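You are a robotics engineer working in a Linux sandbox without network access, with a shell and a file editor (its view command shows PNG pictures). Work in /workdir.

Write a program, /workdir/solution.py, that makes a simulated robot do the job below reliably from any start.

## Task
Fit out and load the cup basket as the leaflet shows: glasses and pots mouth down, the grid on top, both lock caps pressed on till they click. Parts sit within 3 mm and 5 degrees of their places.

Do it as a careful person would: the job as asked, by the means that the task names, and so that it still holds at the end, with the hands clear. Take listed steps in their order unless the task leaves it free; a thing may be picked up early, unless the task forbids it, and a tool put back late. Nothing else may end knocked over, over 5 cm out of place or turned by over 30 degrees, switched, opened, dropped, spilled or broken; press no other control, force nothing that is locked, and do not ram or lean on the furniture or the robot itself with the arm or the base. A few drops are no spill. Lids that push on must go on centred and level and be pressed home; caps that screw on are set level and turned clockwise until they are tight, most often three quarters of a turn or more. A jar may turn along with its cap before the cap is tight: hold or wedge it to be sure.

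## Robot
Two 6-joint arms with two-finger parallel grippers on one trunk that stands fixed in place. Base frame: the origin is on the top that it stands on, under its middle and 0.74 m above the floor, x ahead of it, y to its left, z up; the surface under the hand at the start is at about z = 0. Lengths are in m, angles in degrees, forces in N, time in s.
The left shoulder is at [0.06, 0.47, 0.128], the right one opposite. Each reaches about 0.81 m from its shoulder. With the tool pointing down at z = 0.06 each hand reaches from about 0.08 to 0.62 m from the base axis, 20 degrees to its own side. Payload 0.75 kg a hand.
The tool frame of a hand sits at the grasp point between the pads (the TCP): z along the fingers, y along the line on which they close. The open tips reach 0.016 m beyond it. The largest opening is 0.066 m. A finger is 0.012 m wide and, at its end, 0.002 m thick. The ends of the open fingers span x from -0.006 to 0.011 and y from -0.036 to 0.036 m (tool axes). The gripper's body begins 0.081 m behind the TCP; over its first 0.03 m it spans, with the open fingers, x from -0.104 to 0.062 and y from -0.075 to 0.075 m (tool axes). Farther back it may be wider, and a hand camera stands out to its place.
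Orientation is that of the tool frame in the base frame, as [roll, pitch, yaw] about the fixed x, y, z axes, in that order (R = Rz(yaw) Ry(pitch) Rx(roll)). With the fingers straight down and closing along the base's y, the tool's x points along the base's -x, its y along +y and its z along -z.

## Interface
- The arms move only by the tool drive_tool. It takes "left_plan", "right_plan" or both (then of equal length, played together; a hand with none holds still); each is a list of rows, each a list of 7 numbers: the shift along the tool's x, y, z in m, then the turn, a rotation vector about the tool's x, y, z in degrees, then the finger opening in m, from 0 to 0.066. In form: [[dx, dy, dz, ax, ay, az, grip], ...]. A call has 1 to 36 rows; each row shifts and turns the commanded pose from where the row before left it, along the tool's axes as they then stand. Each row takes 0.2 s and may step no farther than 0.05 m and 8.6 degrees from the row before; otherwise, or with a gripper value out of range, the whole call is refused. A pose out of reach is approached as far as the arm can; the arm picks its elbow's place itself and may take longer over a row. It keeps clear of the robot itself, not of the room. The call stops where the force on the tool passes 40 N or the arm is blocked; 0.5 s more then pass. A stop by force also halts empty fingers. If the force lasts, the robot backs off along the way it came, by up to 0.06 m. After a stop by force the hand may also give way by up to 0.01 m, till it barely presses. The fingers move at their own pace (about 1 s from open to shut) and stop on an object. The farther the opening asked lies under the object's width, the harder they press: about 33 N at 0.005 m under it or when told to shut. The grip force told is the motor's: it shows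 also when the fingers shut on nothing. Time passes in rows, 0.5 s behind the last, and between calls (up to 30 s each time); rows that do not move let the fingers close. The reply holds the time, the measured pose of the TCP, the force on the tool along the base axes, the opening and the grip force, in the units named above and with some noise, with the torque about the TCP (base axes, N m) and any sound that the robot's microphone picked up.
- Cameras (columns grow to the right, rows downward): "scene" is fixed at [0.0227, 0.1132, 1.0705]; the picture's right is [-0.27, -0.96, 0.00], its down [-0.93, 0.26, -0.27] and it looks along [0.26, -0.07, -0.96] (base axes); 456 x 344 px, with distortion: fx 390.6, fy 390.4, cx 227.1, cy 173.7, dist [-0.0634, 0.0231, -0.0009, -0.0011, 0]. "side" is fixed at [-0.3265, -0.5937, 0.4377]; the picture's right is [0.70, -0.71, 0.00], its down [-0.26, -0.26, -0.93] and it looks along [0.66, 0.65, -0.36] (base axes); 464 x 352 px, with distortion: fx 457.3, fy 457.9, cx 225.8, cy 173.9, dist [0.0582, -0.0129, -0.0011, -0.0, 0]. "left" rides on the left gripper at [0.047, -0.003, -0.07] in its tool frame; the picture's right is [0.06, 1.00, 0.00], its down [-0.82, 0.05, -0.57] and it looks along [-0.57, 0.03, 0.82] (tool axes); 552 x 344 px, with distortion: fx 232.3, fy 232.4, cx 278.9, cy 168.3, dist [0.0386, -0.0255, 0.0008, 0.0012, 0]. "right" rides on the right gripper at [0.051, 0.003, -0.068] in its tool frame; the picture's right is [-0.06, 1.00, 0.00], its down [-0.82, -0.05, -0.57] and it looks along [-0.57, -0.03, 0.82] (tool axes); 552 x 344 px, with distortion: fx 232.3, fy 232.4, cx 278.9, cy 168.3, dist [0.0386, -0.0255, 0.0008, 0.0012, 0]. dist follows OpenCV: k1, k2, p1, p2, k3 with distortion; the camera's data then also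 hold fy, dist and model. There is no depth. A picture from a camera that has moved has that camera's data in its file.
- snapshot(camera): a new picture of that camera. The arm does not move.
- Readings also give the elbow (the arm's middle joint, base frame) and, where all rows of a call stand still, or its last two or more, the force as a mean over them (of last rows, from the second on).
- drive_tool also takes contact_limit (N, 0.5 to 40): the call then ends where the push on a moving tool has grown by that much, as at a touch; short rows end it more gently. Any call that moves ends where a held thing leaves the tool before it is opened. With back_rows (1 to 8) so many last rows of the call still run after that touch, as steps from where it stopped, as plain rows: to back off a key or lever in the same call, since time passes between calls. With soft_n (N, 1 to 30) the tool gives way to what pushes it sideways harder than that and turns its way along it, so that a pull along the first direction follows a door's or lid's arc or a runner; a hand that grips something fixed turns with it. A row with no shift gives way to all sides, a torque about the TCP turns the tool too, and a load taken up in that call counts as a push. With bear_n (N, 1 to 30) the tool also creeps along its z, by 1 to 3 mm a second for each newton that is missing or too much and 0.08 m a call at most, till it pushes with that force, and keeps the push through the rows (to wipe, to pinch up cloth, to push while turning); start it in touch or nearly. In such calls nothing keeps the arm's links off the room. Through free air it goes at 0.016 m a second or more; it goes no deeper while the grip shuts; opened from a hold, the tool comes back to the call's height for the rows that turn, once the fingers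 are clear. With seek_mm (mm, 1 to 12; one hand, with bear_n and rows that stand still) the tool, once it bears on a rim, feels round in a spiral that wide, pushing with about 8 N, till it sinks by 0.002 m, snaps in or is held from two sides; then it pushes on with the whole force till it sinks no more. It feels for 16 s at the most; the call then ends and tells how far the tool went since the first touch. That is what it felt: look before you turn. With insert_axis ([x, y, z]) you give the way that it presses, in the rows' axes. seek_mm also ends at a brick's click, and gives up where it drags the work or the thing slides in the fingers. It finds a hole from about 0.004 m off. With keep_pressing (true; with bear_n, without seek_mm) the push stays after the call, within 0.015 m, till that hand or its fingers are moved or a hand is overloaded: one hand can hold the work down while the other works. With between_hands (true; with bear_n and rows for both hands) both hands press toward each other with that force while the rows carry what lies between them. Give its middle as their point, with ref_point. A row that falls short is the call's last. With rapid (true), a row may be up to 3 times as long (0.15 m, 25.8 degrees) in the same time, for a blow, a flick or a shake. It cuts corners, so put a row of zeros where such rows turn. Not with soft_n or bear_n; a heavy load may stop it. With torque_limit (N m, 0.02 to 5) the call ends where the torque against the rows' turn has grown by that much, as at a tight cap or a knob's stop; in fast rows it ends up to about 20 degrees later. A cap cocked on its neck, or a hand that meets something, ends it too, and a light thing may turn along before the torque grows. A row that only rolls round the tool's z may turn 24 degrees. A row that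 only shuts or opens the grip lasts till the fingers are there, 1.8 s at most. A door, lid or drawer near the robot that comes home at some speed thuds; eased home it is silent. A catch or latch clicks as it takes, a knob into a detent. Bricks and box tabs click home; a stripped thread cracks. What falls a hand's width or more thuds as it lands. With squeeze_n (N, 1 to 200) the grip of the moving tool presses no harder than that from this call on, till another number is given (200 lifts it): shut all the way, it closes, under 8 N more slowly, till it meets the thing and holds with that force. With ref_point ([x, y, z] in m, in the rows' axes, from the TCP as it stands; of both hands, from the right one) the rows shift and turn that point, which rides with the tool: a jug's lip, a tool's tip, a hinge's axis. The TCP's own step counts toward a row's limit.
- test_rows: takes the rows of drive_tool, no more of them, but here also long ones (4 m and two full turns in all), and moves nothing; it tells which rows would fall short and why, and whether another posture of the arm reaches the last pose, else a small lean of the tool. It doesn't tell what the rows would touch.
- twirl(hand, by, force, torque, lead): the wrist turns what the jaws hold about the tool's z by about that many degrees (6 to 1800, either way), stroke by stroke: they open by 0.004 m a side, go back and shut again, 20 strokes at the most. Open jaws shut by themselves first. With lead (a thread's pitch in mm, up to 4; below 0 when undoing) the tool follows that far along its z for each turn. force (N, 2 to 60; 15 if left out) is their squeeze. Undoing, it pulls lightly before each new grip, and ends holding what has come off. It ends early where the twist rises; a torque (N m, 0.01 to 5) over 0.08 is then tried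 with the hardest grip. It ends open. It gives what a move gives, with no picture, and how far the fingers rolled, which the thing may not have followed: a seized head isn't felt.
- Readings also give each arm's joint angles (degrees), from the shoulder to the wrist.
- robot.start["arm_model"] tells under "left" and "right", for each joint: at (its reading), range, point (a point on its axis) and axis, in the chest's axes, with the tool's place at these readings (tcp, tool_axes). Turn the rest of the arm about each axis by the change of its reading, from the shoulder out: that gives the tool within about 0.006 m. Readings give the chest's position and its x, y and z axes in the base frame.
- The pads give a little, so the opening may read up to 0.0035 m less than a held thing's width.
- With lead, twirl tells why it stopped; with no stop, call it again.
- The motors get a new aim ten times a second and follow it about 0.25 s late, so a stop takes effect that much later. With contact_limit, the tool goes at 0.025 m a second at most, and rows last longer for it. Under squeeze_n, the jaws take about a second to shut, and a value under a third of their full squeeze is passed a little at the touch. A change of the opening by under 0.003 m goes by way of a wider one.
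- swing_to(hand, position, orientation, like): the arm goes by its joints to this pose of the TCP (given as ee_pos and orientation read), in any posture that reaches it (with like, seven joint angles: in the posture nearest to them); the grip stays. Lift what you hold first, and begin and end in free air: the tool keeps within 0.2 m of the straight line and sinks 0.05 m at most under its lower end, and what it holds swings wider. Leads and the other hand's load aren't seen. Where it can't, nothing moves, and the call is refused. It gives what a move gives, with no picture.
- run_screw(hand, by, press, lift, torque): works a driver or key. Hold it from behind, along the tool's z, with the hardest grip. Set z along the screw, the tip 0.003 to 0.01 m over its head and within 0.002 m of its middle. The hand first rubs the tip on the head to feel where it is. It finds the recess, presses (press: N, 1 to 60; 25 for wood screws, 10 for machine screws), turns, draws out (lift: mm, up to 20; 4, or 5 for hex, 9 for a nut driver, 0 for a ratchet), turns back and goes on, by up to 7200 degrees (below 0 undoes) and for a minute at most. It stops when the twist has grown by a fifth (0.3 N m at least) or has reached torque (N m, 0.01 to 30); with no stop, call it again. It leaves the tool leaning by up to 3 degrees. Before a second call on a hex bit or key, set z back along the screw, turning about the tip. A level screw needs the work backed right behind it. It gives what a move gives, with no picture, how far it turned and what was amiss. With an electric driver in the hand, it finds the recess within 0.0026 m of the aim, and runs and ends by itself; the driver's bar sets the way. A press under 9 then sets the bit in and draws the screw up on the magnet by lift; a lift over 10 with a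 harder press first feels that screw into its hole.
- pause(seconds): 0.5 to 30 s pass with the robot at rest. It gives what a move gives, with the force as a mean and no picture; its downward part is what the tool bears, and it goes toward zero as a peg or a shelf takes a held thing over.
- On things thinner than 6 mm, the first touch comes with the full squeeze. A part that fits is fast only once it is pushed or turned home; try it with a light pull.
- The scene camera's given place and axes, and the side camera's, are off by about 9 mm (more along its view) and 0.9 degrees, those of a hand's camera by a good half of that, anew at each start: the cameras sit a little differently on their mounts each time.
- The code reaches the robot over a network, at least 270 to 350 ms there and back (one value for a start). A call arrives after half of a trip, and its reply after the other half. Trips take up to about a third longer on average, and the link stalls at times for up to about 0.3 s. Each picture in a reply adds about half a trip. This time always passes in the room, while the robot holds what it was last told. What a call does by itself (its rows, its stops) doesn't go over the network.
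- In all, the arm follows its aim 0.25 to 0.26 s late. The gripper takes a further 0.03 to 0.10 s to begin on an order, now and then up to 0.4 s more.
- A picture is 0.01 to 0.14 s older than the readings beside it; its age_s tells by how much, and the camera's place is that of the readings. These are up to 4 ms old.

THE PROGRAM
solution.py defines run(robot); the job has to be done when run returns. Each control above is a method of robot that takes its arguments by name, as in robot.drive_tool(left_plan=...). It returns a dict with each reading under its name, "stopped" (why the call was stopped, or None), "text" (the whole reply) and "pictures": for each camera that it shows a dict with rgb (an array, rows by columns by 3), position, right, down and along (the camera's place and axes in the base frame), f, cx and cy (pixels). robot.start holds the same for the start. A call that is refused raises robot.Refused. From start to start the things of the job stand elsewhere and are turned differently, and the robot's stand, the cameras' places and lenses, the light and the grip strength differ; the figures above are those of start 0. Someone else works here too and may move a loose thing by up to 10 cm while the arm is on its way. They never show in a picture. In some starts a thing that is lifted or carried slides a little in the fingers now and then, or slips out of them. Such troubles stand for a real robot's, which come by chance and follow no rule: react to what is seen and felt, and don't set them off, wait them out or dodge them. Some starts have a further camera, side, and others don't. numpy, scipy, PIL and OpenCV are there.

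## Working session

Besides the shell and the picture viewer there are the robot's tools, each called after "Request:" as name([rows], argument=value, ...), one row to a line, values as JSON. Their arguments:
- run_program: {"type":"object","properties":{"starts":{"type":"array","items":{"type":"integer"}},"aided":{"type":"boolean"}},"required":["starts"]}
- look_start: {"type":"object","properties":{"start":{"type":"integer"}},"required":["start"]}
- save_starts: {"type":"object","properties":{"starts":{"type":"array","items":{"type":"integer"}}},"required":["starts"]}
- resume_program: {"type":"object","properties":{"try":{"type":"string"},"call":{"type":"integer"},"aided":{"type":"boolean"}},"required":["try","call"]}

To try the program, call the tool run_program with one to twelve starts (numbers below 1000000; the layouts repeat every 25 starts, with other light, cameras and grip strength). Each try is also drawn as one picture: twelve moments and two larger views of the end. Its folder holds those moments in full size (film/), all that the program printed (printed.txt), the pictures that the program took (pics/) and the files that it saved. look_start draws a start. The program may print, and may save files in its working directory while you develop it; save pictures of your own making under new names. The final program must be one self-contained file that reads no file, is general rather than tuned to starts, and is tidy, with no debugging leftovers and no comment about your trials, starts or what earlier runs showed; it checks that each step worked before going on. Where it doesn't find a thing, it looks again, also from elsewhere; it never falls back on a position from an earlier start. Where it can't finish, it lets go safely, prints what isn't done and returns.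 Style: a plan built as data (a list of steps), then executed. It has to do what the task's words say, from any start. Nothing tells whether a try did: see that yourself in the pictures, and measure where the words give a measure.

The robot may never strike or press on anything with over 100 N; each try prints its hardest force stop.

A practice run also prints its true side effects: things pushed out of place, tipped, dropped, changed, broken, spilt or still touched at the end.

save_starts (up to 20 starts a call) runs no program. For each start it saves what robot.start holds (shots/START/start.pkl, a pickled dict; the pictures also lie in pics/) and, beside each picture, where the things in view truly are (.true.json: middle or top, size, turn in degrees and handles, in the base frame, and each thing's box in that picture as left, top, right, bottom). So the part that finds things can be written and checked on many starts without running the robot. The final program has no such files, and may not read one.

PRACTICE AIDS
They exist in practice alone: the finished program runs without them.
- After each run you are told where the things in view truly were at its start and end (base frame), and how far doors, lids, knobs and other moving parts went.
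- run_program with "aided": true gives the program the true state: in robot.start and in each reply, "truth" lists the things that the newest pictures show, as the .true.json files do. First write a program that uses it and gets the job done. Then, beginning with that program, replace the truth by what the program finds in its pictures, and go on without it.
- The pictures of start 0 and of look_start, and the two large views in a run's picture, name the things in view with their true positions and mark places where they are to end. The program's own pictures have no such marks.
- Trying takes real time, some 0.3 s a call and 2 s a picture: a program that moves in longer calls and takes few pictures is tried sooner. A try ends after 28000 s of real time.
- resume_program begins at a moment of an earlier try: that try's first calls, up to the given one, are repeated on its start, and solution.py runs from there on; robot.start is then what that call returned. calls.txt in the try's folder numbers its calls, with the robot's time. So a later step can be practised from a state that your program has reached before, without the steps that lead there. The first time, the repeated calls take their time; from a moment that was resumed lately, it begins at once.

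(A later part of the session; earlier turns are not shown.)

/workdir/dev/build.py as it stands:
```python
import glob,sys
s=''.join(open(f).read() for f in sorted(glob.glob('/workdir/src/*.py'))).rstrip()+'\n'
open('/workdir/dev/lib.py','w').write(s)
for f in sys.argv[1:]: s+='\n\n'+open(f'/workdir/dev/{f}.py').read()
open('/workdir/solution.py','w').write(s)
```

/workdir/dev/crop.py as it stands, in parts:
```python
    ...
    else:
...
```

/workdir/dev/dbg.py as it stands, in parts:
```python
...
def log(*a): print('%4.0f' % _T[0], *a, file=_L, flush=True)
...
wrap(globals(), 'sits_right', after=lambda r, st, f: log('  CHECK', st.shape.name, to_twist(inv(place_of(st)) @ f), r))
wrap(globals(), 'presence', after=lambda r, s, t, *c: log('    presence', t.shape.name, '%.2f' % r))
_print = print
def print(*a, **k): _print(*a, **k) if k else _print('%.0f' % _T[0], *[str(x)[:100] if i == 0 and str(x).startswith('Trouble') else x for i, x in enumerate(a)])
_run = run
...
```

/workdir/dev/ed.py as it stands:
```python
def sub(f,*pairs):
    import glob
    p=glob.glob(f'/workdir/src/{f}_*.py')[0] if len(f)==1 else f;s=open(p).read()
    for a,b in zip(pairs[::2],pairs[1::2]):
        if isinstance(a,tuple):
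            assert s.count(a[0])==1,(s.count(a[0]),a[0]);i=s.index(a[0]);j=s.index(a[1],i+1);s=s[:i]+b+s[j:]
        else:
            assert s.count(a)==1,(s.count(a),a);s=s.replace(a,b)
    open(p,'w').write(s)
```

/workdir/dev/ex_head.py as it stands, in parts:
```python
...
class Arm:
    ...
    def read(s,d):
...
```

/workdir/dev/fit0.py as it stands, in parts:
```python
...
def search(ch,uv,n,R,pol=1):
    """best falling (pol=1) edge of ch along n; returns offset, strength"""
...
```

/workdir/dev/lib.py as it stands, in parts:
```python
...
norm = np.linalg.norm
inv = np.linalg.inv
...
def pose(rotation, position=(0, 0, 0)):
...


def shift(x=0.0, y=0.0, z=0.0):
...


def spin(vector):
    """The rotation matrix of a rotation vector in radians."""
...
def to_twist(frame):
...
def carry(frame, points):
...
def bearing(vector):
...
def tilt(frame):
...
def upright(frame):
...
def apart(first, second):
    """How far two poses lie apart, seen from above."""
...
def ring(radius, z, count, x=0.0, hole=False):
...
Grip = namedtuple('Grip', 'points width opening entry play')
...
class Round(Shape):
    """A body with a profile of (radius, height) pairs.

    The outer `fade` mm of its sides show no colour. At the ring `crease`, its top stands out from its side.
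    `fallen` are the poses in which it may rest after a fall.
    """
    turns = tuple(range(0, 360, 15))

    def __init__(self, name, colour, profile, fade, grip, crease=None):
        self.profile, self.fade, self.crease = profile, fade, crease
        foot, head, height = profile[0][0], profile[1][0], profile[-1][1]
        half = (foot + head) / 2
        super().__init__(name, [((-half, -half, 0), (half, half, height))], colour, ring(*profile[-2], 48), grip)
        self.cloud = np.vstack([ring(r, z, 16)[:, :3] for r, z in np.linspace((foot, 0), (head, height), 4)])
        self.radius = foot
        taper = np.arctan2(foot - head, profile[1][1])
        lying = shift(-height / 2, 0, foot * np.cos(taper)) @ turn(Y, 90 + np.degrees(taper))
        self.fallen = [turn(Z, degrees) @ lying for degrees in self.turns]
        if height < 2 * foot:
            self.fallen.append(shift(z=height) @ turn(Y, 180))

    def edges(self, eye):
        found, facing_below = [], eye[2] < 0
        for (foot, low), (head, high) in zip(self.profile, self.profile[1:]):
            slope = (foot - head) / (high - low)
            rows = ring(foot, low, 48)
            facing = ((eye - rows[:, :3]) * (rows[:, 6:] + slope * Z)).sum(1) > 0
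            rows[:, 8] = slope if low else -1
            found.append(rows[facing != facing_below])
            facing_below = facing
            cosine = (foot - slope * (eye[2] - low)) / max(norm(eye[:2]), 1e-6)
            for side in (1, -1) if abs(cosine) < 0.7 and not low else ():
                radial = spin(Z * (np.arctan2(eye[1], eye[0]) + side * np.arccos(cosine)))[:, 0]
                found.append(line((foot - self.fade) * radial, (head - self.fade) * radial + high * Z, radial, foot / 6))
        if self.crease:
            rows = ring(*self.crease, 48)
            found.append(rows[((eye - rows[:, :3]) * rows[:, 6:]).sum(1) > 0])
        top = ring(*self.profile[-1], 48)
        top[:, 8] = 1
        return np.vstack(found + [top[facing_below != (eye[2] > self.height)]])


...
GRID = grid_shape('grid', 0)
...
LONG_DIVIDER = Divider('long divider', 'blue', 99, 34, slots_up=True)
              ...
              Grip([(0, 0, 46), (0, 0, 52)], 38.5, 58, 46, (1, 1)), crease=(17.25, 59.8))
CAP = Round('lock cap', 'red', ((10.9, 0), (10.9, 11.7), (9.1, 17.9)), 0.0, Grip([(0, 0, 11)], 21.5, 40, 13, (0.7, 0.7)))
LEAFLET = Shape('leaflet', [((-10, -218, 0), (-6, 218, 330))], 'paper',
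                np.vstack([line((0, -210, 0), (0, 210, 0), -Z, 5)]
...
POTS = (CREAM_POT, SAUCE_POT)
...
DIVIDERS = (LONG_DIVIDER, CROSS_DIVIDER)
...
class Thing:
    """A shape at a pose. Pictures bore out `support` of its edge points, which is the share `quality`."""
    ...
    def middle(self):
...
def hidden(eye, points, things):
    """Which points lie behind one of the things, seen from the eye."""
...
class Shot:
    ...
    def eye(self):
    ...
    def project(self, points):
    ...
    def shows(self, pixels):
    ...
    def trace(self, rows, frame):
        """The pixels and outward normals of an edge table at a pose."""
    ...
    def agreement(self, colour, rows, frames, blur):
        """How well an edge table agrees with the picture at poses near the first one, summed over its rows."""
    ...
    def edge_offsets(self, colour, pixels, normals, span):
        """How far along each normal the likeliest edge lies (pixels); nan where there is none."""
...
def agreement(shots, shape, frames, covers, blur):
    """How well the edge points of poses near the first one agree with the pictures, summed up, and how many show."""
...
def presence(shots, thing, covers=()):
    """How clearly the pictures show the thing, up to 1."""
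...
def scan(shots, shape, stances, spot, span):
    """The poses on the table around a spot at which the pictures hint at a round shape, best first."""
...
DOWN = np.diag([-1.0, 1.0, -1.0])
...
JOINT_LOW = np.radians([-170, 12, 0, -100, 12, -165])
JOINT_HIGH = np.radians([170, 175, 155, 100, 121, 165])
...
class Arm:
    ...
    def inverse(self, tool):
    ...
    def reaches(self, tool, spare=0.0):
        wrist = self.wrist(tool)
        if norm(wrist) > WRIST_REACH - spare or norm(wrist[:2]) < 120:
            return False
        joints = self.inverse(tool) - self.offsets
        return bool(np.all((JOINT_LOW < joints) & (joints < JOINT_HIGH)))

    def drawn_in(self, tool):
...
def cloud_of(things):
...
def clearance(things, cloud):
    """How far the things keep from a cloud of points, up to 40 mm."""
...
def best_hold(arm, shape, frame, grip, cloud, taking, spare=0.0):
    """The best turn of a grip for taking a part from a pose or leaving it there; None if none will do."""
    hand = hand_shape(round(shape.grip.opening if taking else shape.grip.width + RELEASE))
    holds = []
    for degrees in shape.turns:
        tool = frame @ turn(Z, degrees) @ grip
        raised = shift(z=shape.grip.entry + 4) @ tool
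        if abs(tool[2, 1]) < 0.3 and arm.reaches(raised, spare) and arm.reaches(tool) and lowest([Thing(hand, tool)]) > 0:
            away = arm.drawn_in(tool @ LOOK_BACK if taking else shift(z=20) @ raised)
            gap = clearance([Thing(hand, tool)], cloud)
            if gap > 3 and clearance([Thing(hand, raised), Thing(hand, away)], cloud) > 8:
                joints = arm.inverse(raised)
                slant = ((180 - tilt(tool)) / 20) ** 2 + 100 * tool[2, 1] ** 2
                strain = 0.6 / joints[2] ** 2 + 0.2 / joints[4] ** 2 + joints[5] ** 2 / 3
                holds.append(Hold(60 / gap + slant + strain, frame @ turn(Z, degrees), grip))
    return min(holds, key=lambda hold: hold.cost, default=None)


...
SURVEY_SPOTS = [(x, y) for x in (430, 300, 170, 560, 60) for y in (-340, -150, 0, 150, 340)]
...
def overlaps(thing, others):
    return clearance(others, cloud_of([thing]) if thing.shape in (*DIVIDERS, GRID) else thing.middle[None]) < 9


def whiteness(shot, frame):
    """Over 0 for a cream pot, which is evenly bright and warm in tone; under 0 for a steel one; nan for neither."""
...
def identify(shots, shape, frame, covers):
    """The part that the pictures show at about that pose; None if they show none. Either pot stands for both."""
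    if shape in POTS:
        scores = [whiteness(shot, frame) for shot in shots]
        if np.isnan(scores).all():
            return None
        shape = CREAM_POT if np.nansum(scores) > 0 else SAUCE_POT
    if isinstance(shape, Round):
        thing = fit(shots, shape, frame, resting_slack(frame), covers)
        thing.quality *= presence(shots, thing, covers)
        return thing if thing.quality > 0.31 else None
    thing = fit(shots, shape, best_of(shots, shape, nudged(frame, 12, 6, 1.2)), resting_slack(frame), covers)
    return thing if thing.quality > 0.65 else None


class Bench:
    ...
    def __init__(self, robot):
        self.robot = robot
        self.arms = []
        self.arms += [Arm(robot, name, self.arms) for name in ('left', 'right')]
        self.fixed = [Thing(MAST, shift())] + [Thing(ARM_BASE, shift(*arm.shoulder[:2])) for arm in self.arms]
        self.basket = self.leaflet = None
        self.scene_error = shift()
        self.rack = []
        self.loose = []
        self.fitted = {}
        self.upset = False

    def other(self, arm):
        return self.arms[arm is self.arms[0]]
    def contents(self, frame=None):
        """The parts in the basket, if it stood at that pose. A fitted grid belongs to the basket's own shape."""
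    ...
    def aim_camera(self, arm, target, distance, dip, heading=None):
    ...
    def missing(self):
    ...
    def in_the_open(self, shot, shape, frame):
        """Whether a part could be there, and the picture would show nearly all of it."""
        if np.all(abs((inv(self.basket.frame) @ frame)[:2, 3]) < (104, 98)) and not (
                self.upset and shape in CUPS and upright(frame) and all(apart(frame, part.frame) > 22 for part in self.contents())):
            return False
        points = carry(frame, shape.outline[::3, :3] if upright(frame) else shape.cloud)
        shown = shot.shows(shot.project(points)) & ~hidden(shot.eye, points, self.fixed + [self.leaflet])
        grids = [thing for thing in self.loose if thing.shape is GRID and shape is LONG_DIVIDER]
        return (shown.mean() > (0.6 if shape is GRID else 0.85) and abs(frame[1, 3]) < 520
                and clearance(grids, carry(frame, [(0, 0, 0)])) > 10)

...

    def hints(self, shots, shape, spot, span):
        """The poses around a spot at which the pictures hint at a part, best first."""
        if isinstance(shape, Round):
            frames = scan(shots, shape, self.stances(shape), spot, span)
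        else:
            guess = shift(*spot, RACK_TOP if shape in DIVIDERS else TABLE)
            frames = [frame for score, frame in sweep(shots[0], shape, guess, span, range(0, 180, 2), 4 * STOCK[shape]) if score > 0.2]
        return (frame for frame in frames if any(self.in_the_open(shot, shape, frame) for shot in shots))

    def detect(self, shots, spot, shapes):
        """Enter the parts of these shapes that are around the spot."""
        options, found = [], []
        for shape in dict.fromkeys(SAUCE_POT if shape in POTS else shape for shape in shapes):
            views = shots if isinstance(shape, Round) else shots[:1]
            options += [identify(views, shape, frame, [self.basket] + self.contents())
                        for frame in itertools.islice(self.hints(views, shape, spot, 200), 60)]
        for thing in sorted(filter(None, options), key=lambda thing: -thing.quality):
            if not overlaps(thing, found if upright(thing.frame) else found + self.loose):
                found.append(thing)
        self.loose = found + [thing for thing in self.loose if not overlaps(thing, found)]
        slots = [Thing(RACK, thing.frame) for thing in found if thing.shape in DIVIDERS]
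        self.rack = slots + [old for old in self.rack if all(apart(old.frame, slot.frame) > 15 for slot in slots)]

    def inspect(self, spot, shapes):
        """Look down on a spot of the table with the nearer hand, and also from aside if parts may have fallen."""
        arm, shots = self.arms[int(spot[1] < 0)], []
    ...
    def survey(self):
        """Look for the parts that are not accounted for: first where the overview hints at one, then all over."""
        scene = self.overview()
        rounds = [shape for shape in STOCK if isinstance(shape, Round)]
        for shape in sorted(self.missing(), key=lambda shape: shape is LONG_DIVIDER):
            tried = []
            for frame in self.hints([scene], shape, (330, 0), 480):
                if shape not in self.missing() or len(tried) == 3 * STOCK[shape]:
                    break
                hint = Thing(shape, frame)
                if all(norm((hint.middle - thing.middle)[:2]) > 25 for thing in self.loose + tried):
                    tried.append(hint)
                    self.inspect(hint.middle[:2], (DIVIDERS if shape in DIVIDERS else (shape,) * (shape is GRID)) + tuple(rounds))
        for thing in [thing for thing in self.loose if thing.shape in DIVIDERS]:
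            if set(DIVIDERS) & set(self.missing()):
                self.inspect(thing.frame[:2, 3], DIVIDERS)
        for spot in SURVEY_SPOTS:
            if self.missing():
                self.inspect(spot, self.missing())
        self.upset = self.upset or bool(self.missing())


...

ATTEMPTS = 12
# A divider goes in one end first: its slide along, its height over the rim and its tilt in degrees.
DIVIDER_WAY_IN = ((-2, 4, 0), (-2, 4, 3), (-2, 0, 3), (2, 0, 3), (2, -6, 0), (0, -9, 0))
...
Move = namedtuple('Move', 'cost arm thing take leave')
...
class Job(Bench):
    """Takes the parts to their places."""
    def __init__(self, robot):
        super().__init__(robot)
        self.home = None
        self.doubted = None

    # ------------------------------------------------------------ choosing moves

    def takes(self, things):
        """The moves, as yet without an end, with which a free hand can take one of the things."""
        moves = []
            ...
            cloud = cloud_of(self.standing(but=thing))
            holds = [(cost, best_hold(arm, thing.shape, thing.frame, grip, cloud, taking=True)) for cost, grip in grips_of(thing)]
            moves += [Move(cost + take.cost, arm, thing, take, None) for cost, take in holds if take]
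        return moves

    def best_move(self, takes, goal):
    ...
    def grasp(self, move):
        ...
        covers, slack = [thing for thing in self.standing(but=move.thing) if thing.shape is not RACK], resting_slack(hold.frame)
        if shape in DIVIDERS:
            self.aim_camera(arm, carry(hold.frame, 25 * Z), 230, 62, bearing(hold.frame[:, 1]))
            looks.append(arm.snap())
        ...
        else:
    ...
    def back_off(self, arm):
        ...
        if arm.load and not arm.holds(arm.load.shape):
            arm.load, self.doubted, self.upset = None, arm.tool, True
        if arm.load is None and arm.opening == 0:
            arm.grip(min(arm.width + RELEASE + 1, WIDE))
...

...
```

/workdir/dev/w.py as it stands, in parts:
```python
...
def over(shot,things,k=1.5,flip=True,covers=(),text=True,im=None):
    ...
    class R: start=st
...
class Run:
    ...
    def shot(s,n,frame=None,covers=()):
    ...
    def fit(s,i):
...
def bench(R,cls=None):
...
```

```bash
cd /workdir
./lg 027_start60 515 580 | cut -c1-140; echo; ./lg 027_start37 590 616 | cut -c1-140; echo; ./lg 027_start31 1255 1407 | grep -v "fit#\|settle\|presence\|press\|miss\|grip"| cut -c1-170; grep -n "reach" runs/027_start60/calls.txt | head -2 | cut -c1-400
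```

```text
 520   pick right cream pot [ 231.9 -416.    22.5   60.    95.6] lean 110 at [ 0.   0.  37.8] cost 11.5
 520    go right [ 249.7 -434.8  145.6] [ 20. 101. 118. -10.  84. 141.]
 526     fit#477 grasp cream pot[117] 86/98 [ 0.7  0.5  0.4 11.1  0.8  0. ]
 526     presence cream pot 0.62
 529    settle right [ 0.6  2.  -1.4 -2.2  8.6  1.5] F [ 0.1 -0.6  1.3]
 529     fit#478 grasp cream pot[117] 86/98 cream pot[118] 70/75 [-0.   0.  -0.2 -5.1 -6.   0. ]
 529     fit#479 grasp cream pot[118] 74/75 [-0.1  0.  -0.2 -2.2 -0.1  0. ]
 529     presence cream pot 0.80
 531    settle right [ 0.3  0.9 -0.4  0.4  7.8  1.7] F [ 0.6 -0.3  0.7]
 533 TROUBLE the right arm stopped: a pose was out of reach
 538    grip right 66.0 65.8 F [ 0.4  0.  -2.6]
 538    go right [ 280. -430.  228.] [ 10. 104. 104.   0.  91.  10.]
 544    go left [332.8  97.3 267.2] [-54.  65.  54.  -0.  90.   1.]
 547    go right [ 209.3 -432.2  274.3] [ 15. 113. 101.  -0. 107.  -3.]
 549    go right [ 121.1 -360.7  242.4] [ 88. 120. 113. -17. 106. 115.]
 553     presence cream pot 0.78
 553     presence cream pot 0.65
 553     presence cream pot 0.59
 553     presence cream pot 0.78
 553     presence cream pot 0.48
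 553     presence sauce pot 0.45
 553     presence cream pot 0.62
 553     presence cream pot 0.26
 553     presence cream pot 0.33
 553     presence cream pot 0.27
 553     presence sauce pot 0.32
 553     presence cream pot 0.27
 553     presence cream pot 0.29
 553     presence cream pot 0.30
 553     presence sauce pot 0.30
 553     presence cream pot 0.29
 553     presence cream pot 0.31
 553     presence sauce pot 0.38
 553     presence sauce pot 0.39
 553     presence cream pot 0.28
 553     presence cream pot 0.29
 553     presence lock cap 0.87
 553     presence lock cap 0.87
 553     presence lock cap 0.84
 553     presence lock cap 0.81
 553     presence lock cap 0.83
 553     presence lock cap 0.83
 553     presence lock cap 0.82
 553     presence lock cap 0.82
 553     presence lock cap 0.81
 553     presence lock cap 0.80
 553     presence lock cap 0.81
 553     presence lock cap 0.81
 553     presence lock cap 0.81
 553     presence lock cap 0.79
 553 DETECT [120, 121] [ 231.9 -416. ] lock cap [ 231. -294.   17. -180.  180.] 0.87; cream pot [ 231. -416.   23.   60.   95.] 0.65; lock c
 553 STEP cream pot (68, 64, 5.0, 0) cpu 70
 553    go left [280.  429.8 228. ] [-10. 104. 104.   0.  91. -10.]
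 566   pick right cream pot [ 231.5 -415.8   22.7   60.    95.1] lean 110 at [ 0.   0.  37.8] cost 11.5
 566    go right [ 249.9 -433.7  145.8] [ 21. 101. 118. -10.  84. 141.]
 570     fit#518 grasp cream pot[122] 92/98 [ 1.3 -0.4  0.2 14.7  2.7  0. ]
 570     presence cream pot 0.64
 573    settle right [ 0.6  1.4 -1.6 -5.1  9.9  3.8] F [-0.4  0.9  1.6]
 573     fit#519 grasp cream pot[122] 87/98 cream pot[123] 70/75 [-0.5  0.1 -0.4 -5.2 -3.7  0. ]
 573     fit#520 grasp cream pot[123] 73/75 [-0.1  0.  -0.2 -3.  -0.1  0. ]
 573     presence cream pot 0.80
 575    settle right [-0.2 -0.2 -0.2 -0.9  5.   3. ] F [-1.5 -1.   0.4]
 577 TROUBLE the right arm stopped: a pose was out of reach

 592    settle right [ 0.1  0.6 -0.1  2.9  1.7  5.6] F [0.  1.  1.5]
 592     fit#455 measure_load basket[124] 279/313 cream pot[124] 65/68 cream pot[125] 8/8 [ 0.4 -0.4 -0.4 -0.5 -0.7  0.1  0.   0.   0.1 -0.8
 592     fit#456 measure_load basket[124] 279/313 cream pot[124] 65/68 cream pot[125] 8/8 [ 0.4 -0.4 -0.4 -0.5 -0.7  0.1  0.   0.   0.1 -0.8
 592   miss [ 0.6 -0.2  4.9 -5.3  0.7 -5.1] F [0.  1.  1.5] pad [ 0.4  0.  44.6] w 38.8
 597    grip right 46.800000000000004 46.9 F [ 1.9  1.9 -0.1]
 601    grip right 66.0 65.8 F [-0.5 -1.1 -3.2]
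 601     fit#460 check basket[126] 569/639 cream pot[126] 89/91 cream pot[127] 62/62 [ 0.2 -0.6 -0.1 -3.4 -0.3  0.2  0.2 -0.2  0.1  3.9  1.8
 601     fit#461 check basket[126] 569/639 cream pot[126] 89/91 cream pot[127] 62/62 [ 0.2 -0.6 -0.1 -3.4 -0.3  0.2  0.2 -0.2  0.1  3.9  1.8
 601     presence cream pot 0.81
 601   CHECK cream pot [ 0.   0.3  0.4  7.2  2.1 -0.1] True
 601 STEP cream pot (68, 64, 5.0, 0) cpu 53
 601    go left [280.  431.9 228. ] [-10. 104. 104.   0.  91. -10.]
 607   pick right cream pot [ 320.2 -285.2   25.8 -135.1   95.6] lean 55 at [ 0.   0.  37.8] cost 26.1
 607    go right [ 398.9 -185.4  118.7] [ 40.  27.  25.  -0. 132.   0.]
 613 TROUBLE the right arm stopped: a pose was out of reach
 613    go right [ 280.  -431.9  228. ] [ 10. 104. 104.   0.  91.  10.]

1255 DROP lock cap [106.1  12.8  49.3]
1255 TROUBLE test drop lock cap
1259    go right [ 280.  -435.5  228. ] [ 10. 104. 104.   0.  91.  10.]
1263    go left [295.   97.1 270.1] [-58.  68.  58.  -0.  89.   0.]
1267    go left [116.8 102.7 258.1] [-80.  82.  78.  -3.  84.  17.]
1270    go left [ 32.5 143.3 224.3] [-106.   97.  102.   21.   66.  -51.]
1272 STEP lock cap (-113.0, 0, 79.5, 0) cpu 134
1272    go right [ 299.  -123.5  226.6] [ 50.  86.  94.  17.  50. -30.]
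1282   pick left lock cap [81.7 -7.7  1.1 -0.   0.2] lean 20 at [ 0.  0. 11.] cost 17.9
1282    go left [129.   17.6 133.1] [-73.  53.  64. -19.  86. -71.]
1290 TROUBLE the lock cap rests otherwise than it seemed
1296    go right [ 280.  -435.5  228. ] [ 10. 104. 104.   0.  91.  10.]
1300    go left [295.   98.3 270.1] [-58.  69.  59.  -0.  89.   0.]
1304 STEP lock cap (-113.0, 0, 79.5, 0) cpu 135
1304    go left [280.  435.5 228. ] [-10. 104. 104.   0.  91. -10.]
1311   pick right lock cap [ 369.7 -247.    19.   -75.   179.9] lean 130 at [0.  0.  7.2] cost 26.6
1311    go right [ 370.8 -347.8   97.6] [  -3.   68.  106.   48.   78. -130.]
1319 TROUBLE the lock cap rests otherwise than it seemed
1326    go right [ 280.  -435.5  228. ] [ 10. 104. 104.   0.  91.  10.]
1331    go left [294.8  98.4 270.1] [-58.  69.  59.  -0.  89.   0.]
1335 STEP lock cap (-113.0, 0, 79.5, 0) cpu 138
1335    go left [219.  150.1 250.7] [-72.  98. 101.  17.  56. -31.]
1338   pick right lock cap [ 369.1 -245.7    4.7   90.     0.2] lean 35 at [ 0.  0. 11.] cost 27.5
1338    go right [ 344.3 -317.5  124.1] [   9.   85.  114.   40.   62. -101.]
1354    go right [353.8 129.4 138.6] [ 60.  29.  25.  15.  63. -27.]
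1389 HEARD heard: snap
1397   CHECK lock cap [-0.2  0.5  0.5 -8.3 10.6  0.1] True
1397 STEP lock cap (113.0, 0, 79.5, 0) cpu 140
1397 TROUBLE the lock cap or its place is out of reach
1397    go right [ 280.  -435.5  228. ] [ 10. 104. 104.   0.  91.  10.]
1404    go left [292.3 100.4 270.1] [-58.  69.  59.  -0.  89.   0.]
1406 STEP lock cap (113.0, 0, 79.5, 0) cpu 140
1406 TROUBLE the lock cap or its place is out of reach
1406    go left [294.1  98.8 270.1] [-58.  69.  59.  -0.  89.   0.]
```

```bash
cd /workdir; awk '$0 ~ / 53[0-9]\./' runs/027_start60/calls.txt | cut -c1-300 | head -5; ./lg 027_start27 880 1490 | grep "DETECT\|pick\|TROUB\|DROP" | cut -c1-170 | head -50; grep -n "fit#.*grasp" runs/027_start31/log.txt | tail -9 | cut -c1-150
```

```text
296 530.8 s drive_tool
297 532.6 s drive_tool
298 536.1 s drive_tool
299 537.6 s drive_tool
300 538.6 s swing_to
 884 DROP shot glass [ 375.4 -401.   140.5]
 884 TROUBLE test drop shot glass
 894 DETECT [162, 163] [ 375.4 -401. ] lock cap [138. -94.  -1.   0.   0.] 0.79; lock cap [198.  93.  -1.   0.   0.] 0.75 missing ['shot glass']
 904 TROUBLE a shot glass is not made out in its place
 920 DETECT [167, 168] [341.9 477.1] lock cap [138. -94.  -1.   0.   0.] 0.79; lock cap [198.  93.  -1.   0.   0.] 0.75 missing ['shot glass']
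 940 DETECT [169, 170] [228.6 429.4] lock cap [138. -94.  -1.   0.   0.] 0.79; lock cap [198.  93.  -1.   0.   0.] 0.75 missing ['shot glass']
 962 DETECT [171, 172] [508.7 435.4] cream pot [ 412.  438.   21. -180.   95.] 0.33; lock cap [138. -94.  -1.   0.   0.] 0.79; lock cap [198.  93.  -1.   0.   0.] 0.75 mi
 980 DETECT [173, 174] [252.3 465.1] cream pot [ 412.  438.   21. -180.   95.] 0.33; lock cap [138. -94.  -1.   0.   0.] 0.79; lock cap [198.  93.  -1.   0.   0.] 0.75 mi
 999 DETECT [175, 176] [ 503.1 -327.9] sauce pot [ 507. -123.   23.  -15.   96.] 0.56; cream pot [ 412.  438.   21. -180.   95.] 0.33; lock cap [138. -94.  -1.   0.   0.]
1018 DETECT [177, 178] [222.6 459. ] sauce pot [ 507. -123.   23.  -15.   96.] 0.56; cream pot [ 412.  438.   21. -180.   95.] 0.33; lock cap [138. -94.  -1.   0.   0.] 0
1038 DETECT [179, 180] [449.2 500.7] sauce pot [ 507. -123.   23.  -15.   96.] 0.56; cream pot [ 412.  438.   21. -180.   95.] 0.33; lock cap [138. -94.  -1.   0.   0.] 0
1057 DETECT [181, 182] [389.6 447.1] sauce pot [ 507. -123.   23.  -15.   96.] 0.56; cream pot [ 412.  438.   21. -180.   95.] 0.33; lock cap [138. -94.  -1.   0.   0.] 0
1076 DETECT [183, 184] [ 503.1 -357.9] sauce pot [ 507. -123.   23.  -15.   96.] 0.56; cream pot [ 412.  438.   21. -180.   95.] 0.33; lock cap [138. -94.  -1.   0.   0.]
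1097 DETECT [185, 186] [ 430 -340] sauce pot [ 507. -123.   23.  -15.   96.] 0.56; cream pot [ 412.  438.   21. -180.   95.] 0.33; lock cap [138. -94.  -1.   0.   0.] 0.7
1109 DETECT [187, 188] [ 430 -150] sauce pot [ 507. -123.   23.  -15.   96.] 0.56; cream pot [ 412.  438.   21. -180.   95.] 0.33; lock cap [138. -94.  -1.   0.   0.] 0.7
1125 DETECT [189, 190] [430   0] sauce pot [ 507. -123.   23.  -15.   96.] 0.56; cream pot [ 412.  438.   21. -180.   95.] 0.33; lock cap [138. -94.  -1.   0.   0.] 0.79;
1136 DETECT [191, 192] [430 150] sauce pot [ 507. -123.   23.  -15.   96.] 0.56; cream pot [ 412.  438.   21. -180.   95.] 0.33; lock cap [138. -94.  -1.   0.   0.] 0.79;
1148 DETECT [193, 194] [430 340] sauce pot [ 507. -123.   23.  -15.   96.] 0.56; cream pot [ 412.  438.   21. -180.   95.] 0.33; lock cap [138. -94.  -1.   0.   0.] 0.79;
1159 DETECT [195, 196] [ 300 -340] sauce pot [ 507. -123.   23.  -15.   96.] 0.56; cream pot [ 412.  438.   21. -180.   95.] 0.33; lock cap [138. -94.  -1.   0.   0.] 0.7
1171 DETECT [197, 198] [ 300 -150] sauce pot [ 507. -123.   23.  -15.   96.] 0.56; cream pot [ 412.  438.   21. -180.   95.] 0.33; lock cap [138. -94.  -1.   0.   0.] 0.7
1187 DETECT [199, 200] [300   0] sauce pot [ 507. -123.   23.  -15.   96.] 0.56; cream pot [ 412.  438.   21. -180.   95.] 0.33; lock cap [138. -94.  -1.   0.   0.] 0.79;
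1197 DETECT [201, 202] [300 150] sauce pot [ 507. -123.   23.  -15.   96.] 0.56; cream pot [ 412.  438.   21. -180.   95.] 0.33; lock cap [138. -94.  -1.   0.   0.] 0.79;
1209 DETECT [203, 204] [300 340] sauce pot [ 507. -123.   23.  -15.   96.] 0.56; cream pot [ 412.  438.   21. -180.   95.] 0.33; lock cap [138. -94.  -1.   0.   0.] 0.79;
1220 DETECT [205, 206] [ 170 -340] sauce pot [ 507. -123.   23.  -15.   96.] 0.56; cream pot [ 412.  438.   21. -180.   95.] 0.33; lock cap [138. -94.  -1.   0.   0.] 0.7
1232 DETECT [207, 208] [ 170 -150] sauce pot [ 507. -123.   23.  -15.   96.] 0.56; cream pot [ 412.  438.   21. -180.   95.] 0.33; lock cap [138. -94.  -1.   0.   0.] 0.7
1250 DETECT [209, 210] [170   0] sauce pot [ 507. -123.   23.  -15.   96.] 0.56; cream pot [ 412.  438.   21. -180.   95.] 0.33; lock cap [138. -94.  -1.   0.   0.] 0.79;
1261 DETECT [211, 212] [170 150] sauce pot [ 507. -123.   23.  -15.   96.] 0.56; cream pot [ 412.  438.   21. -180.   95.] 0.33; lock cap [138. -94.  -1.   0.   0.] 0.79;
1272 DETECT [213, 214] [170 340] sauce pot [ 507. -123.   23.  -15.   96.] 0.56; cream pot [ 412.  438.   21. -180.   95.] 0.33; lock cap [138. -94.  -1.   0.   0.] 0.79;
1283 DETECT [215, 216] [ 560 -340] sauce pot [ 507. -123.   23.  -15.   96.] 0.56; cream pot [ 412.  438.   21. -180.   95.] 0.33; lock cap [138. -94.  -1.   0.   0.] 0.7
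1294 DETECT [217, 218] [ 560 -150] sauce pot [ 507. -123.   23.  -15.   96.] 0.56; cream pot [ 412.  438.   21. -180.   95.] 0.33; lock cap [138. -94.  -1.   0.   0.] 0.7
1310 DETECT [219, 220] [560   0] sauce pot [ 507. -123.   23.  -15.   96.] 0.56; cream pot [ 412.  438.   21. -180.   95.] 0.33; lock cap [138. -94.  -1.   0.   0.] 0.79;
1320 DETECT [221, 222] [560 150] sauce pot [ 507. -123.   23.  -15.   96.] 0.56; cream pot [ 412.  438.   21. -180.   95.] 0.33; lock cap [138. -94.  -1.   0.   0.] 0.79;
1331 DETECT [223, 224] [560 340] sauce pot [ 507. -123.   23.  -15.   96.] 0.56; cream pot [ 412.  438.   21. -180.   95.] 0.33; lock cap [138. -94.  -1.   0.   0.] 0.79;
1357 DETECT [225, 226] [  60 -340] shot glass [ 235. -152.   24. -150.   96.] 0.32; sauce pot [ 507. -123.   23.  -15.   96.] 0.56; cream pot [ 412.  438.   21. -180.   9
1369   pick right shot glass [ 472.1 -319.     1.4   15.     0.2] lean 10 at [ 0.  0. 46.] cost 9.7
1433   pick right shot glass [ 230.  -166.1   -2.8   60.     0.4] lean 0 at [ 0.  0. 52.] cost 13.0
1481   pick right shot glass [ 234.7 -152.2   24.2 -150.1   96.4] lean 110 at [ 0.   0.  24.6] cost 17.4
1484 TROUBLE the shot glass is not where it was
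1529:1287     fit#938 grasp lock cap[248] 50/60 [-0.5  0.2 -2.6 -0.4  0.9  0. ]
1533:1290     fit#939 grasp lock cap[248] 45/60 lock cap[249] 56/60 [-0.1  0.2  3.4 -1.5 -4.6  0. ]
1534:1290     fit#940 grasp lock cap[249] 58/60 [ 0.1 -0.1 -0.   0.  -0.   0. ]
1559:1316     fit#956 grasp lock cap[251] 49/60 [ 3.4  0.7 -1.4  0.5 -1.1 -0. ]
1563:1319     fit#957 grasp lock cap[251] 43/60 lock cap[252] 34/60 [ 3.3 -0.3 -1.6 -1.5 -1.2 -0. ]
1564:1319     fit#958 grasp lock cap[252] 40/60 [-0.1  0.1 -0.1 -0.  -0.   0. ]
1589:1342     fit#974 grasp lock cap[254] 60/60 [-0.6  0.2  0.2  0.2  0.4 -0. ]
1593:1346     fit#975 grasp lock cap[254] 56/60 lock cap[255] 60/60 [ 0.5  0.1 -0.3 -0.5  0.9 -0. ]
1594:1346     fit#976 grasp lock cap[255] 60/60 [ 0.2  0.1 -0.1  0.   0.   0. ]
```

```bash
cd /workdir && cat > solution.py <<'E'
import numpy as np
from scipy.spatial.transform import Rotation
def run(robot):
    s=robot.start;R=Rotation.from_euler('xyz',s['right_orientation'],degrees=True).as_matrix();print(s['right_ee_pos'],s['right_orientation'],s['right_joint angles'])
    d=(R.T@[0,0,-.005]).round(4).tolist()
    print(robot.test_rows(right_plan=[d+[0,0,0,.058]]*10)['text'][:700])
    print(robot.drive_tool(right_plan=[d+[0,0,0,.058]]*7)['text'][:500])
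E
./py dev/crop.py c=5 s=280 027_start31 939 957 975
```

```text
(no output)
```

Request:
resume_program(try="027_start60", call=296, aided=true)

```text
start 60: the program ran to its end; ended at 533 s after 2 calls; force stops 0; side effects: none; picture: runs/028_start60/film.png
truly, at the start (base frame, m): cup basket middle [0.384, 0.018, 0.048], turned 93.0 degrees; long divider middle [0.462, 0.312, 0.03], turned -106.0 degrees; cross divider middle [0.52, 0.296, 0.03], turned -106.0 degrees; long divider middle [0.491, 0.304, 0.03], turned -106.0 degrees; cross divider middle [0.549, 0.288, 0.03], turned -106.0 degrees; shot glass middle [0.229, -0.075, 0.033], turned 57.0 degrees; shot glass middle [0.38, -0.351, 0.033], turned 88.0 degrees; shot glass middle [0.478, -0.257, 0.033], turned 90.0 degrees; sauce pot middle [0.244, -0.225, 0.03], turned 68.0 degrees; sauce pot middle [0.395, -0.191, 0.03], turned 85.0 degrees; sauce pot middle [0.488, -0.343, 0.03], turned 57.0 degrees; cream pot middle [0.266, -0.369, 0.031], turned 63.0 degrees; cream pot middle [0.367, -0.271, 0.031], turned 99.0 degrees; cream pot middle [0.468, -0.165, 0.031], turned 115.0 degrees; cover grid middle [0.257, 0.328, 0.017], turned -3.0 degrees; lock cap middle [0.232, -0.294, 0.011], turned -75.0 degrees
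truly, at the end (base frame, m): cup basket middle [0.384, 0.018, 0.048], turned 93.0 degrees; long divider middle [0.416, 0.02, 0.03], turned -87.0 degrees; cross divider middle [0.386, -0.016, 0.03], turned 3.0 degrees; long divider middle [0.352, 0.016, 0.03], turned -87.0 degrees; cross divider middle [0.383, 0.051, 0.03], turned 3.0 degrees; shot glass middle [0.229, -0.075, 0.033], turned 57.0 degrees; shot glass middle [0.38, -0.351, 0.033], turned 88.0 degrees; shot glass middle [0.478, -0.257, 0.033], turned 90.0 degrees; sauce pot middle [0.244, -0.225, 0.03], turned 68.0 degrees; sauce pot middle [0.395, -0.191, 0.03], turned 85.0 degrees; sauce pot middle [0.488, -0.343, 0.03], turned 57.0 degrees; cream pot middle [0.217, -0.442, 0.021], turned -42.0 degrees; cream pot middle [0.443, 0.091, 0.036], turned 162.0 degrees; cream pot middle [0.446, 0.02, 0.036], turned 135.0 degrees; cover grid middle [0.257, 0.328, 0.017], turned -3.0 degrees; lock cap middle [0.232, -0.294, 0.011], turned -75.0 degrees
[0.2138, -0.4508, 0.0714] [179.8, 14.3, 60.5] [19.5, -23.4, 0.0, 146.1, -10.2, 68.3, 143.6]
right hand would fall short: row 3, 4, 5, 6, 7, 8, 9, 10 (row 3: the arm would meet the robot's body; short by 0.003 m and 0.0 degrees; no clear posture reaches the last pose from here; it does with the tool turned by [7.0, 13.0, -4.0] degrees about the base axes)
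time: 532.5
left_ee_pos: [0.2833, 0.4247, 0.2288]
left_orientation: [-178.7, 1.4, 178.3]
left_force: [1.1, -0.8, -0.9]
left_moment: [-0.01, -0.05, 0.0]
left_grip_width: 0.0658
left_grip_force: 0.1
left_joint angles: [10.5, -25.9, 0.0, 115.0, 1.1, 89.3, 8.7]
left_elbow: [-0.0157, 0.4839, 0.424]
right_ee_pos: [0.2138, -0.4498, 0.0614]
right_orientation: [179.9, 14.5, 60.5]
right_force: [0.2, 0.3, 1.8]
right_moment: [-0.02, 0.13, -0.03]
right_grip_width: 0.0577
right_grip_force: 0.0
right_joint ang
```

View /workdir/v/a.png

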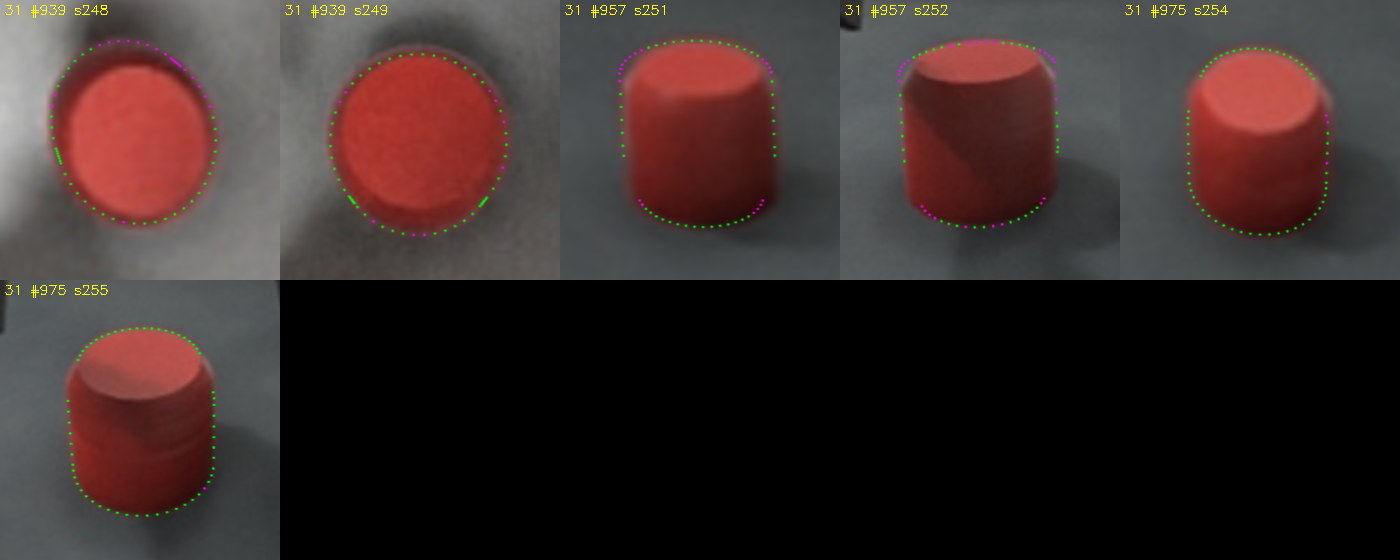

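```bash
cd /workdir && cat > dev/t5.py <<'E'
import re
def run(robot):
    a = Job(robot).arms[1]
    for z, lean in ((15, 0), (60, 0), (130, 0), (20, -20), (20, 20)):
        out = []
        for tw in (-150, -120, -90, -45, 0, 45, 90, 120, 150):
            h = spin(Z * np.radians(30)); R = h @ spin(-Y * np.radians(lean)) @ spin(Z * np.radians(tw)) @ DOWN
            T = [a.tool, pose(h @ DOWN, a.shoulder * (1, 1, 0) + h @ (330, 0, 150))] + [pose(R, a.shoulder * (1, 1, 0) + h @ (r, 0, z)) for r in range(330, 59, -10)]
            rows = [to_twist(inv(p) @ q) for p, q in zip(T, T[1:])]
            t = robot.test_rows(right_plan=[[*(r[:3] / 1000).tolist(), *np.degrees(r[3:] / 1000).tolist(), .06] for r in rows])['text']
            m = re.search(r'\(row (\d+): (.{0,30})', t); k = int(m[1]) if m else 29
            out.append('%d:%d/%d%s' % (tw, 350 - 10 * k, norm((carry(T[k], (0, 0, -110)) - a.shoulder)[:2]), '' if m and 'meet' in m[2] else '?'))
        print(z, lean, *out)
E
python3 dev/build.py t5; cat > dev/t2.py <<'E'
from w import *
R=Run('026_start35');V=[l.replace('[',' ').replace(']',' ').split()[2:] for l in open(R.d+'/log.txt') if 'VIEW' in l];n=int(V[4][0]);S=[R.shot(n),R.shot(n+1)]
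t=fit(S,CAP,shift(220,-345,2)@CAP.fallen[-1],(3,3,2,7,7,7));print(t.quality)
for r in np.arange(3,7,.5): print(r,[ (s.agreement('red',ring(r,0,48,hole=True),t.frame[None],1.0)/48).round(2) for s in S],[np.nanmedian(s.edge_offsets('red',*s.trace(ring(r,0,48,hole=True),t.frame),2)).round(2) for s in S])
E
./py dev/t2.py
```

```text
0.9083333333333333
3.0 [array([0.81]), array([0.8])] [np.float64(-0.7), np.float64(-0.37)]
3.5 [array([0.83]), array([0.81])] [np.float64(-0.26), np.float64(0.07)]
4.0 [array([0.84]), array([0.82])] [np.float64(0.15), np.float64(0.54)]
4.5 [array([0.84]), array([0.81])] [np.float64(0.56), np.float64(0.94)]
5.0 [array([0.82]), array([0.78])] [np.float64(1.01), np.float64(0.91)]
5.5 [array([0.78]), array([0.73])] [np.float64(1.15), np.float64(1.17)]
6.0 [array([0.66]), array([0.63])] [np.float64(1.45), np.float64(1.46)]
6.5 [array([0.47]), array([0.45])] [np.float64(1.5), np.float64(1.91)]
```

Request:
run_program(starts=[27], aided=true)

```text
start 27: the program ran to its end; ended at 16 s after 45 calls; force stops 0; side effects: none; picture: runs/029_start27/film.png
truly, at the start (base frame, m): 
truly, at the end (base frame, m): 
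15 0 -150:150/150 -120:170/170 -90:170/170 -45:160/160 0:130/130 45:170/170 90:170/170 120:170/170 150:150/150
60 0 -150:140/140 -120:160/160 -90:160/160 -45:150/150 0:120/120 45:150/150 90:160/160 120:160/160 150:130/130
130 0 -150:70/70 -120:80/80 -90:80/80 -45:80/80 0:60/60? 45:80/80 90:80/80 120:80/80 150:60/60
20 -20 -150:130/167 -120:150/187 -90:150/187 -45:140/177 0:110/147 45:140/177 90:150/187 120:150/187 150:130/167
20 20 -150:220/182 -120:210/172 -90:210/172 -45:180/142 0:190/152 45:190/152 90:210/172 120:200/162 150:230/192
```

```bash
cd /workdir && cat > dev/e1.py <<'E'
from ed import sub
sub('b', '''    `fallen` are the poses in which it may rest after a fall.
''', '''    A `bore` of that radius shows dark in its underside. `fallen` are the poses in which it may rest after a fall.
''',
'''grip, crease=None):
        self.profile, self.fade, self.crease = profile, fade, crease
''', '''grip, crease=None, bore=None):
        self.profile, self.fade, self.crease, self.bore = profile, fade, crease, bore
''',
'''        top = ring(*self.profile[-1], 48)
''', '''        if self.bore and eye[2] < -0.35 * norm(eye):
            found.append(ring(self.bore, 0, 32, hole=True))
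        top = ring(*self.profile[-1], 48)
''',
'''(9.1, 17.9)), 0.0, Grip([(0, 0, 11)], 21.5, 40, 13, (0.7, 0.7)))''', '''(9.1, 17.9)), 0.0,
            Grip([(0, 0, 11)], 21.5, 40, 13, (0.7, 0.7)), bore=3.7)''')
sub('d', '''        joints = self.inverse(tool) - self.offsets
        return bool(np.all((JOINT_LOW < joints) & (joints < JOINT_HIGH)))
''', '''        joints, body = self.inverse(tool) - self.offsets, carry(tool, -110 * Z) - self.shoulder
        meets_base = body[2] < 100 and norm(body[:2]) < 135 + 45 * min(abs(joints[5]), 1) + min(180 - tilt(tool), 20)
        return not meets_base and np.all((JOINT_LOW < joints) & (joints < JOINT_HIGH))
''')
sub('e', '''            if gap > 3 and clearance([Thing(hand, raised), Thing(hand, away)], cloud) > 8:
''', '''            if gap > 3 and arm.reaches(away, -10) and clearance([Thing(hand, raised), Thing(hand, away)], cloud) > 8:
''')
sub('f', '''    return clearance(others, cloud_of([thing]) if thing.shape in (*DIVIDERS, GRID) else thing.middle[None]) < 9
''', '''    return clearance(others, np.vstack([cloud_of([thing]), thing.middle])) < (-5 if isinstance(thing.shape, Round) else 9)
''',
'''        self.upset = False

''', '''        self.last_fall = None
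        self.vain_surveys = 0

    @property
    def upset(self):
        """Whether parts may have fallen over."""
        return self.last_fall is not None or self.vain_surveys > 0

''',
('''        shown = shot.shows(shot.project(points)) & ~hidden(shot.eye, points, self.fixed''', '''    def hints(self'''),
'''        screens = self.fixed + [self.leaflet] + ([] if upright(frame) else [self.basket] + self.contents())
        shown = shot.shows(shot.project(points)) & ~hidden(shot.eye, points, screens)
        grids = [thing for thing in self.loose if thing.shape is GRID and shape is LONG_DIVIDER]
        at_hand = abs(frame[1, 3]) < 520 or self.last_fall is not None and apart(frame, self.last_fall) < 300
        return shown.mean() > (0.6 if shape is GRID else 0.85) and at_hand and clearance(grids, carry(frame, [(0, 0, 0)])) > 10

    def stances(self, shape):
        """The poses in which a round part is looked for."""
        lost = self.upset and any(kind in self.missing() for kind in (POTS if shape in POTS else [shape]))
        return [shift()] + shape.fallen * lost

''',
'''        for thing in sorted(filter(None, options), key=lambda thing: -thing.quality):
            if not overlaps(thing, found if upright(thing.frame) else found + self.loose):
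                found.append(thing)
        self.loose = found + [thing for thing in self.loose if not overlaps(thing, found)]
''', '''        for thing in sorted(filter(None, options), key=lambda thing: -thing.quality):
            if not overlaps(thing, found):
                found.append(thing)
        standing = [thing for thing in found if upright(thing.frame)]
        self.loose = standing + [thing for thing in self.loose if not overlaps(thing, standing)]
        for thing in found:
            if thing.shape in self.missing() and not overlaps(thing, self.loose):
                self.loose.append(thing)
''',
'''        thing.quality *= presence(shots, thing, covers)
        return thing if thing.quality > 0.31 else None
''', '''        thing.quality *= presence(shots, thing, covers) * (thing.support / 80 / len(shots)) ** 0.25
        return thing if thing.quality > (0.31 if upright(frame) else 0.37) else None
''',
('''        for spot in SURVEY_SPOTS:''', '''        self.upset = self.upset or'''), '''        near_fall = [] if self.last_fall is None else list(self.last_fall[:2, 3] + ring(150, 0, 5)[:, :2])
        for spot in near_fall + SURVEY_SPOTS:
            if self.missing():
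                self.inspect(spot, self.missing())
''',
'''        self.upset = self.upset or bool(self.missing())
''', '''        self.vain_surveys += bool(self.missing())
''')
sub('g', '''            arm.load, self.doubted, self.upset = None, arm.tool, True
''', '''            arm.load, self.doubted, self.last_fall = None, arm.tool, arm.tool
''',
'''        if self.missing():
            self.survey()
''', '''        if self.missing() and self.vain_surveys < SURVEYS:
            self.survey()
''',
'''ATTEMPTS = 12
''', '''ATTEMPTS = 16
SURVEYS = 3
''',
'''        self.doubted = None

    # ---''', '''        self.doubted = None
        self.tried = []

    # ---''',
'''            moves += [Move(cost + take.cost, arm, thing, take, None) for cost, take in holds if take]
        return moves
''', '''            moves += [Move(cost + take.cost + 15 * self.tries(take), arm, thing, take, None) for cost, take in holds if take]
        return moves

    def tries(self, hold):
        """How often the hand has been sent to this very hold."""
        return sum(norm(to_twist(inv(tool) @ hold.frame @ hold.tool) / (1, 1, 1, 15, 15, 15)) < 10 for tool in self.tried)
''',
'''        if shape in DIVIDERS:
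            self.aim_camera(arm, carry(hold.frame, 25 * Z)''', '''        self.tried.append(hold.frame @ hold.tool)
        if shape in DIVIDERS:
            self.aim_camera(arm, carry(hold.frame, 25 * Z)''')
E
./py dev/e1.py && python3 - <<'E'
p='/workdir/dev/dbg.py';s=open(p).read()
s=s.replace("after=lambda r, s, t, *c: log('    presence'","after=lambda r, s, t, *c: traceback.extract_stack()[-3].name != 'identify' and log('    presence'")
open(p,'w').write(s)
E
python3 dev/build.py dbg t4; cp dev/t.py dev/t_relay.py; cat > dev/t.py <<'E'
from w import *
def go(R,ns,p,shapes):
    J=bench(R);J.vain_surveys=1;S=[R.shot(n) for n in ns]
    O=[identify(S,CAP,f,[]) for f in itertools.islice(scan(S,CAP,J.stances(CAP),np.array(p),60),60)];O=sorted(filter(None,O),key=lambda t:-t.quality);seen=[]
    for t in O:
        if all(t.frame[:,2]@u.frame[:,2]<.9 for u in seen): seen.append(t)
    print(R.d,ns,'; '.join('t%.0f h%.0f %.2f'%(tilt(t.frame),bearing(t.frame[:,2]),t.quality) for t in seen[:4]))
for r,ns,p in(('027_start31',(248,249),(82,-8)),('027_start31',(251,252),(370,-247)),('027_start60',(120,121),(231,-294))): go(Run(r),ns,p,0)
for s,k,p in((35,4,(220,-345)),(31,12,(276,-321)),(27,6,(139,-95)),(27,4,(148,80)),(37,4,(155,-127)),(27,10,(70,-27))):
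    R=Run('026_start%d'%s);V=[l.replace('[',' ').replace(']',' ').split()[2:] for l in open(R.d+'/log.txt') if 'VIEW' in l];n=int(V[k][0]);go(R,(n,n+1),p,0)
E
./py dev/t.py
```

```text
runs/027_start31 (248, 249) t0 h170 0.59
runs/027_start31 (251, 252) t0 h70 0.73
runs/027_start60 (120, 121) t0 h-139 0.78; t90 h178 0.54; t90 h-112 0.46; t90 h-153 0.45
runs/026_start35 (42, 43) t180 h70 0.75; t0 h-30 0.70
runs/026_start31 (59, 60) t90 h175 0.68; t0 h-14 0.54; t90 h-105 0.48; t90 h78 0.47
runs/026_start27 (47, 48) t90 h2 0.41; t90 h28 0.38; t90 h-157 0.38; t0 h-102 0.37
runs/026_start27 (43, 44) t90 h146 0.55; t90 h-34 0.55; t0 h138 0.47; t90 h60 0.40
runs/026_start37 (46, 47) t90 h-165 0.65; t90 h15 0.58; t0 h-10 0.36
runs/026_start27 (55, 56) t90 h179 0.42; t90 h-0 0.40; t0 h-53 0.34
```

```bash
cd /workdir && sed -i 's/(0.31 if upright(frame) else 0.37)/(0.28 if upright(frame) else 0.36)/' src/f_bench.py && python3 - <<'E'
p='/workdir/dev/dbg.py';s=open(p).read()
s=s.replace("def print(*a, **k): _print(*a, **k) if k else","_ND = []\ndef print(*a, **k): _print(*a, **k) if k else None if str(a[0]).startswith('Not done') and (_ND.append(1) or len(_ND) > 1) else")
open(p,'w').write(s)
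E
python3 dev/build.py dbg t4
```

```text
(no output)
```

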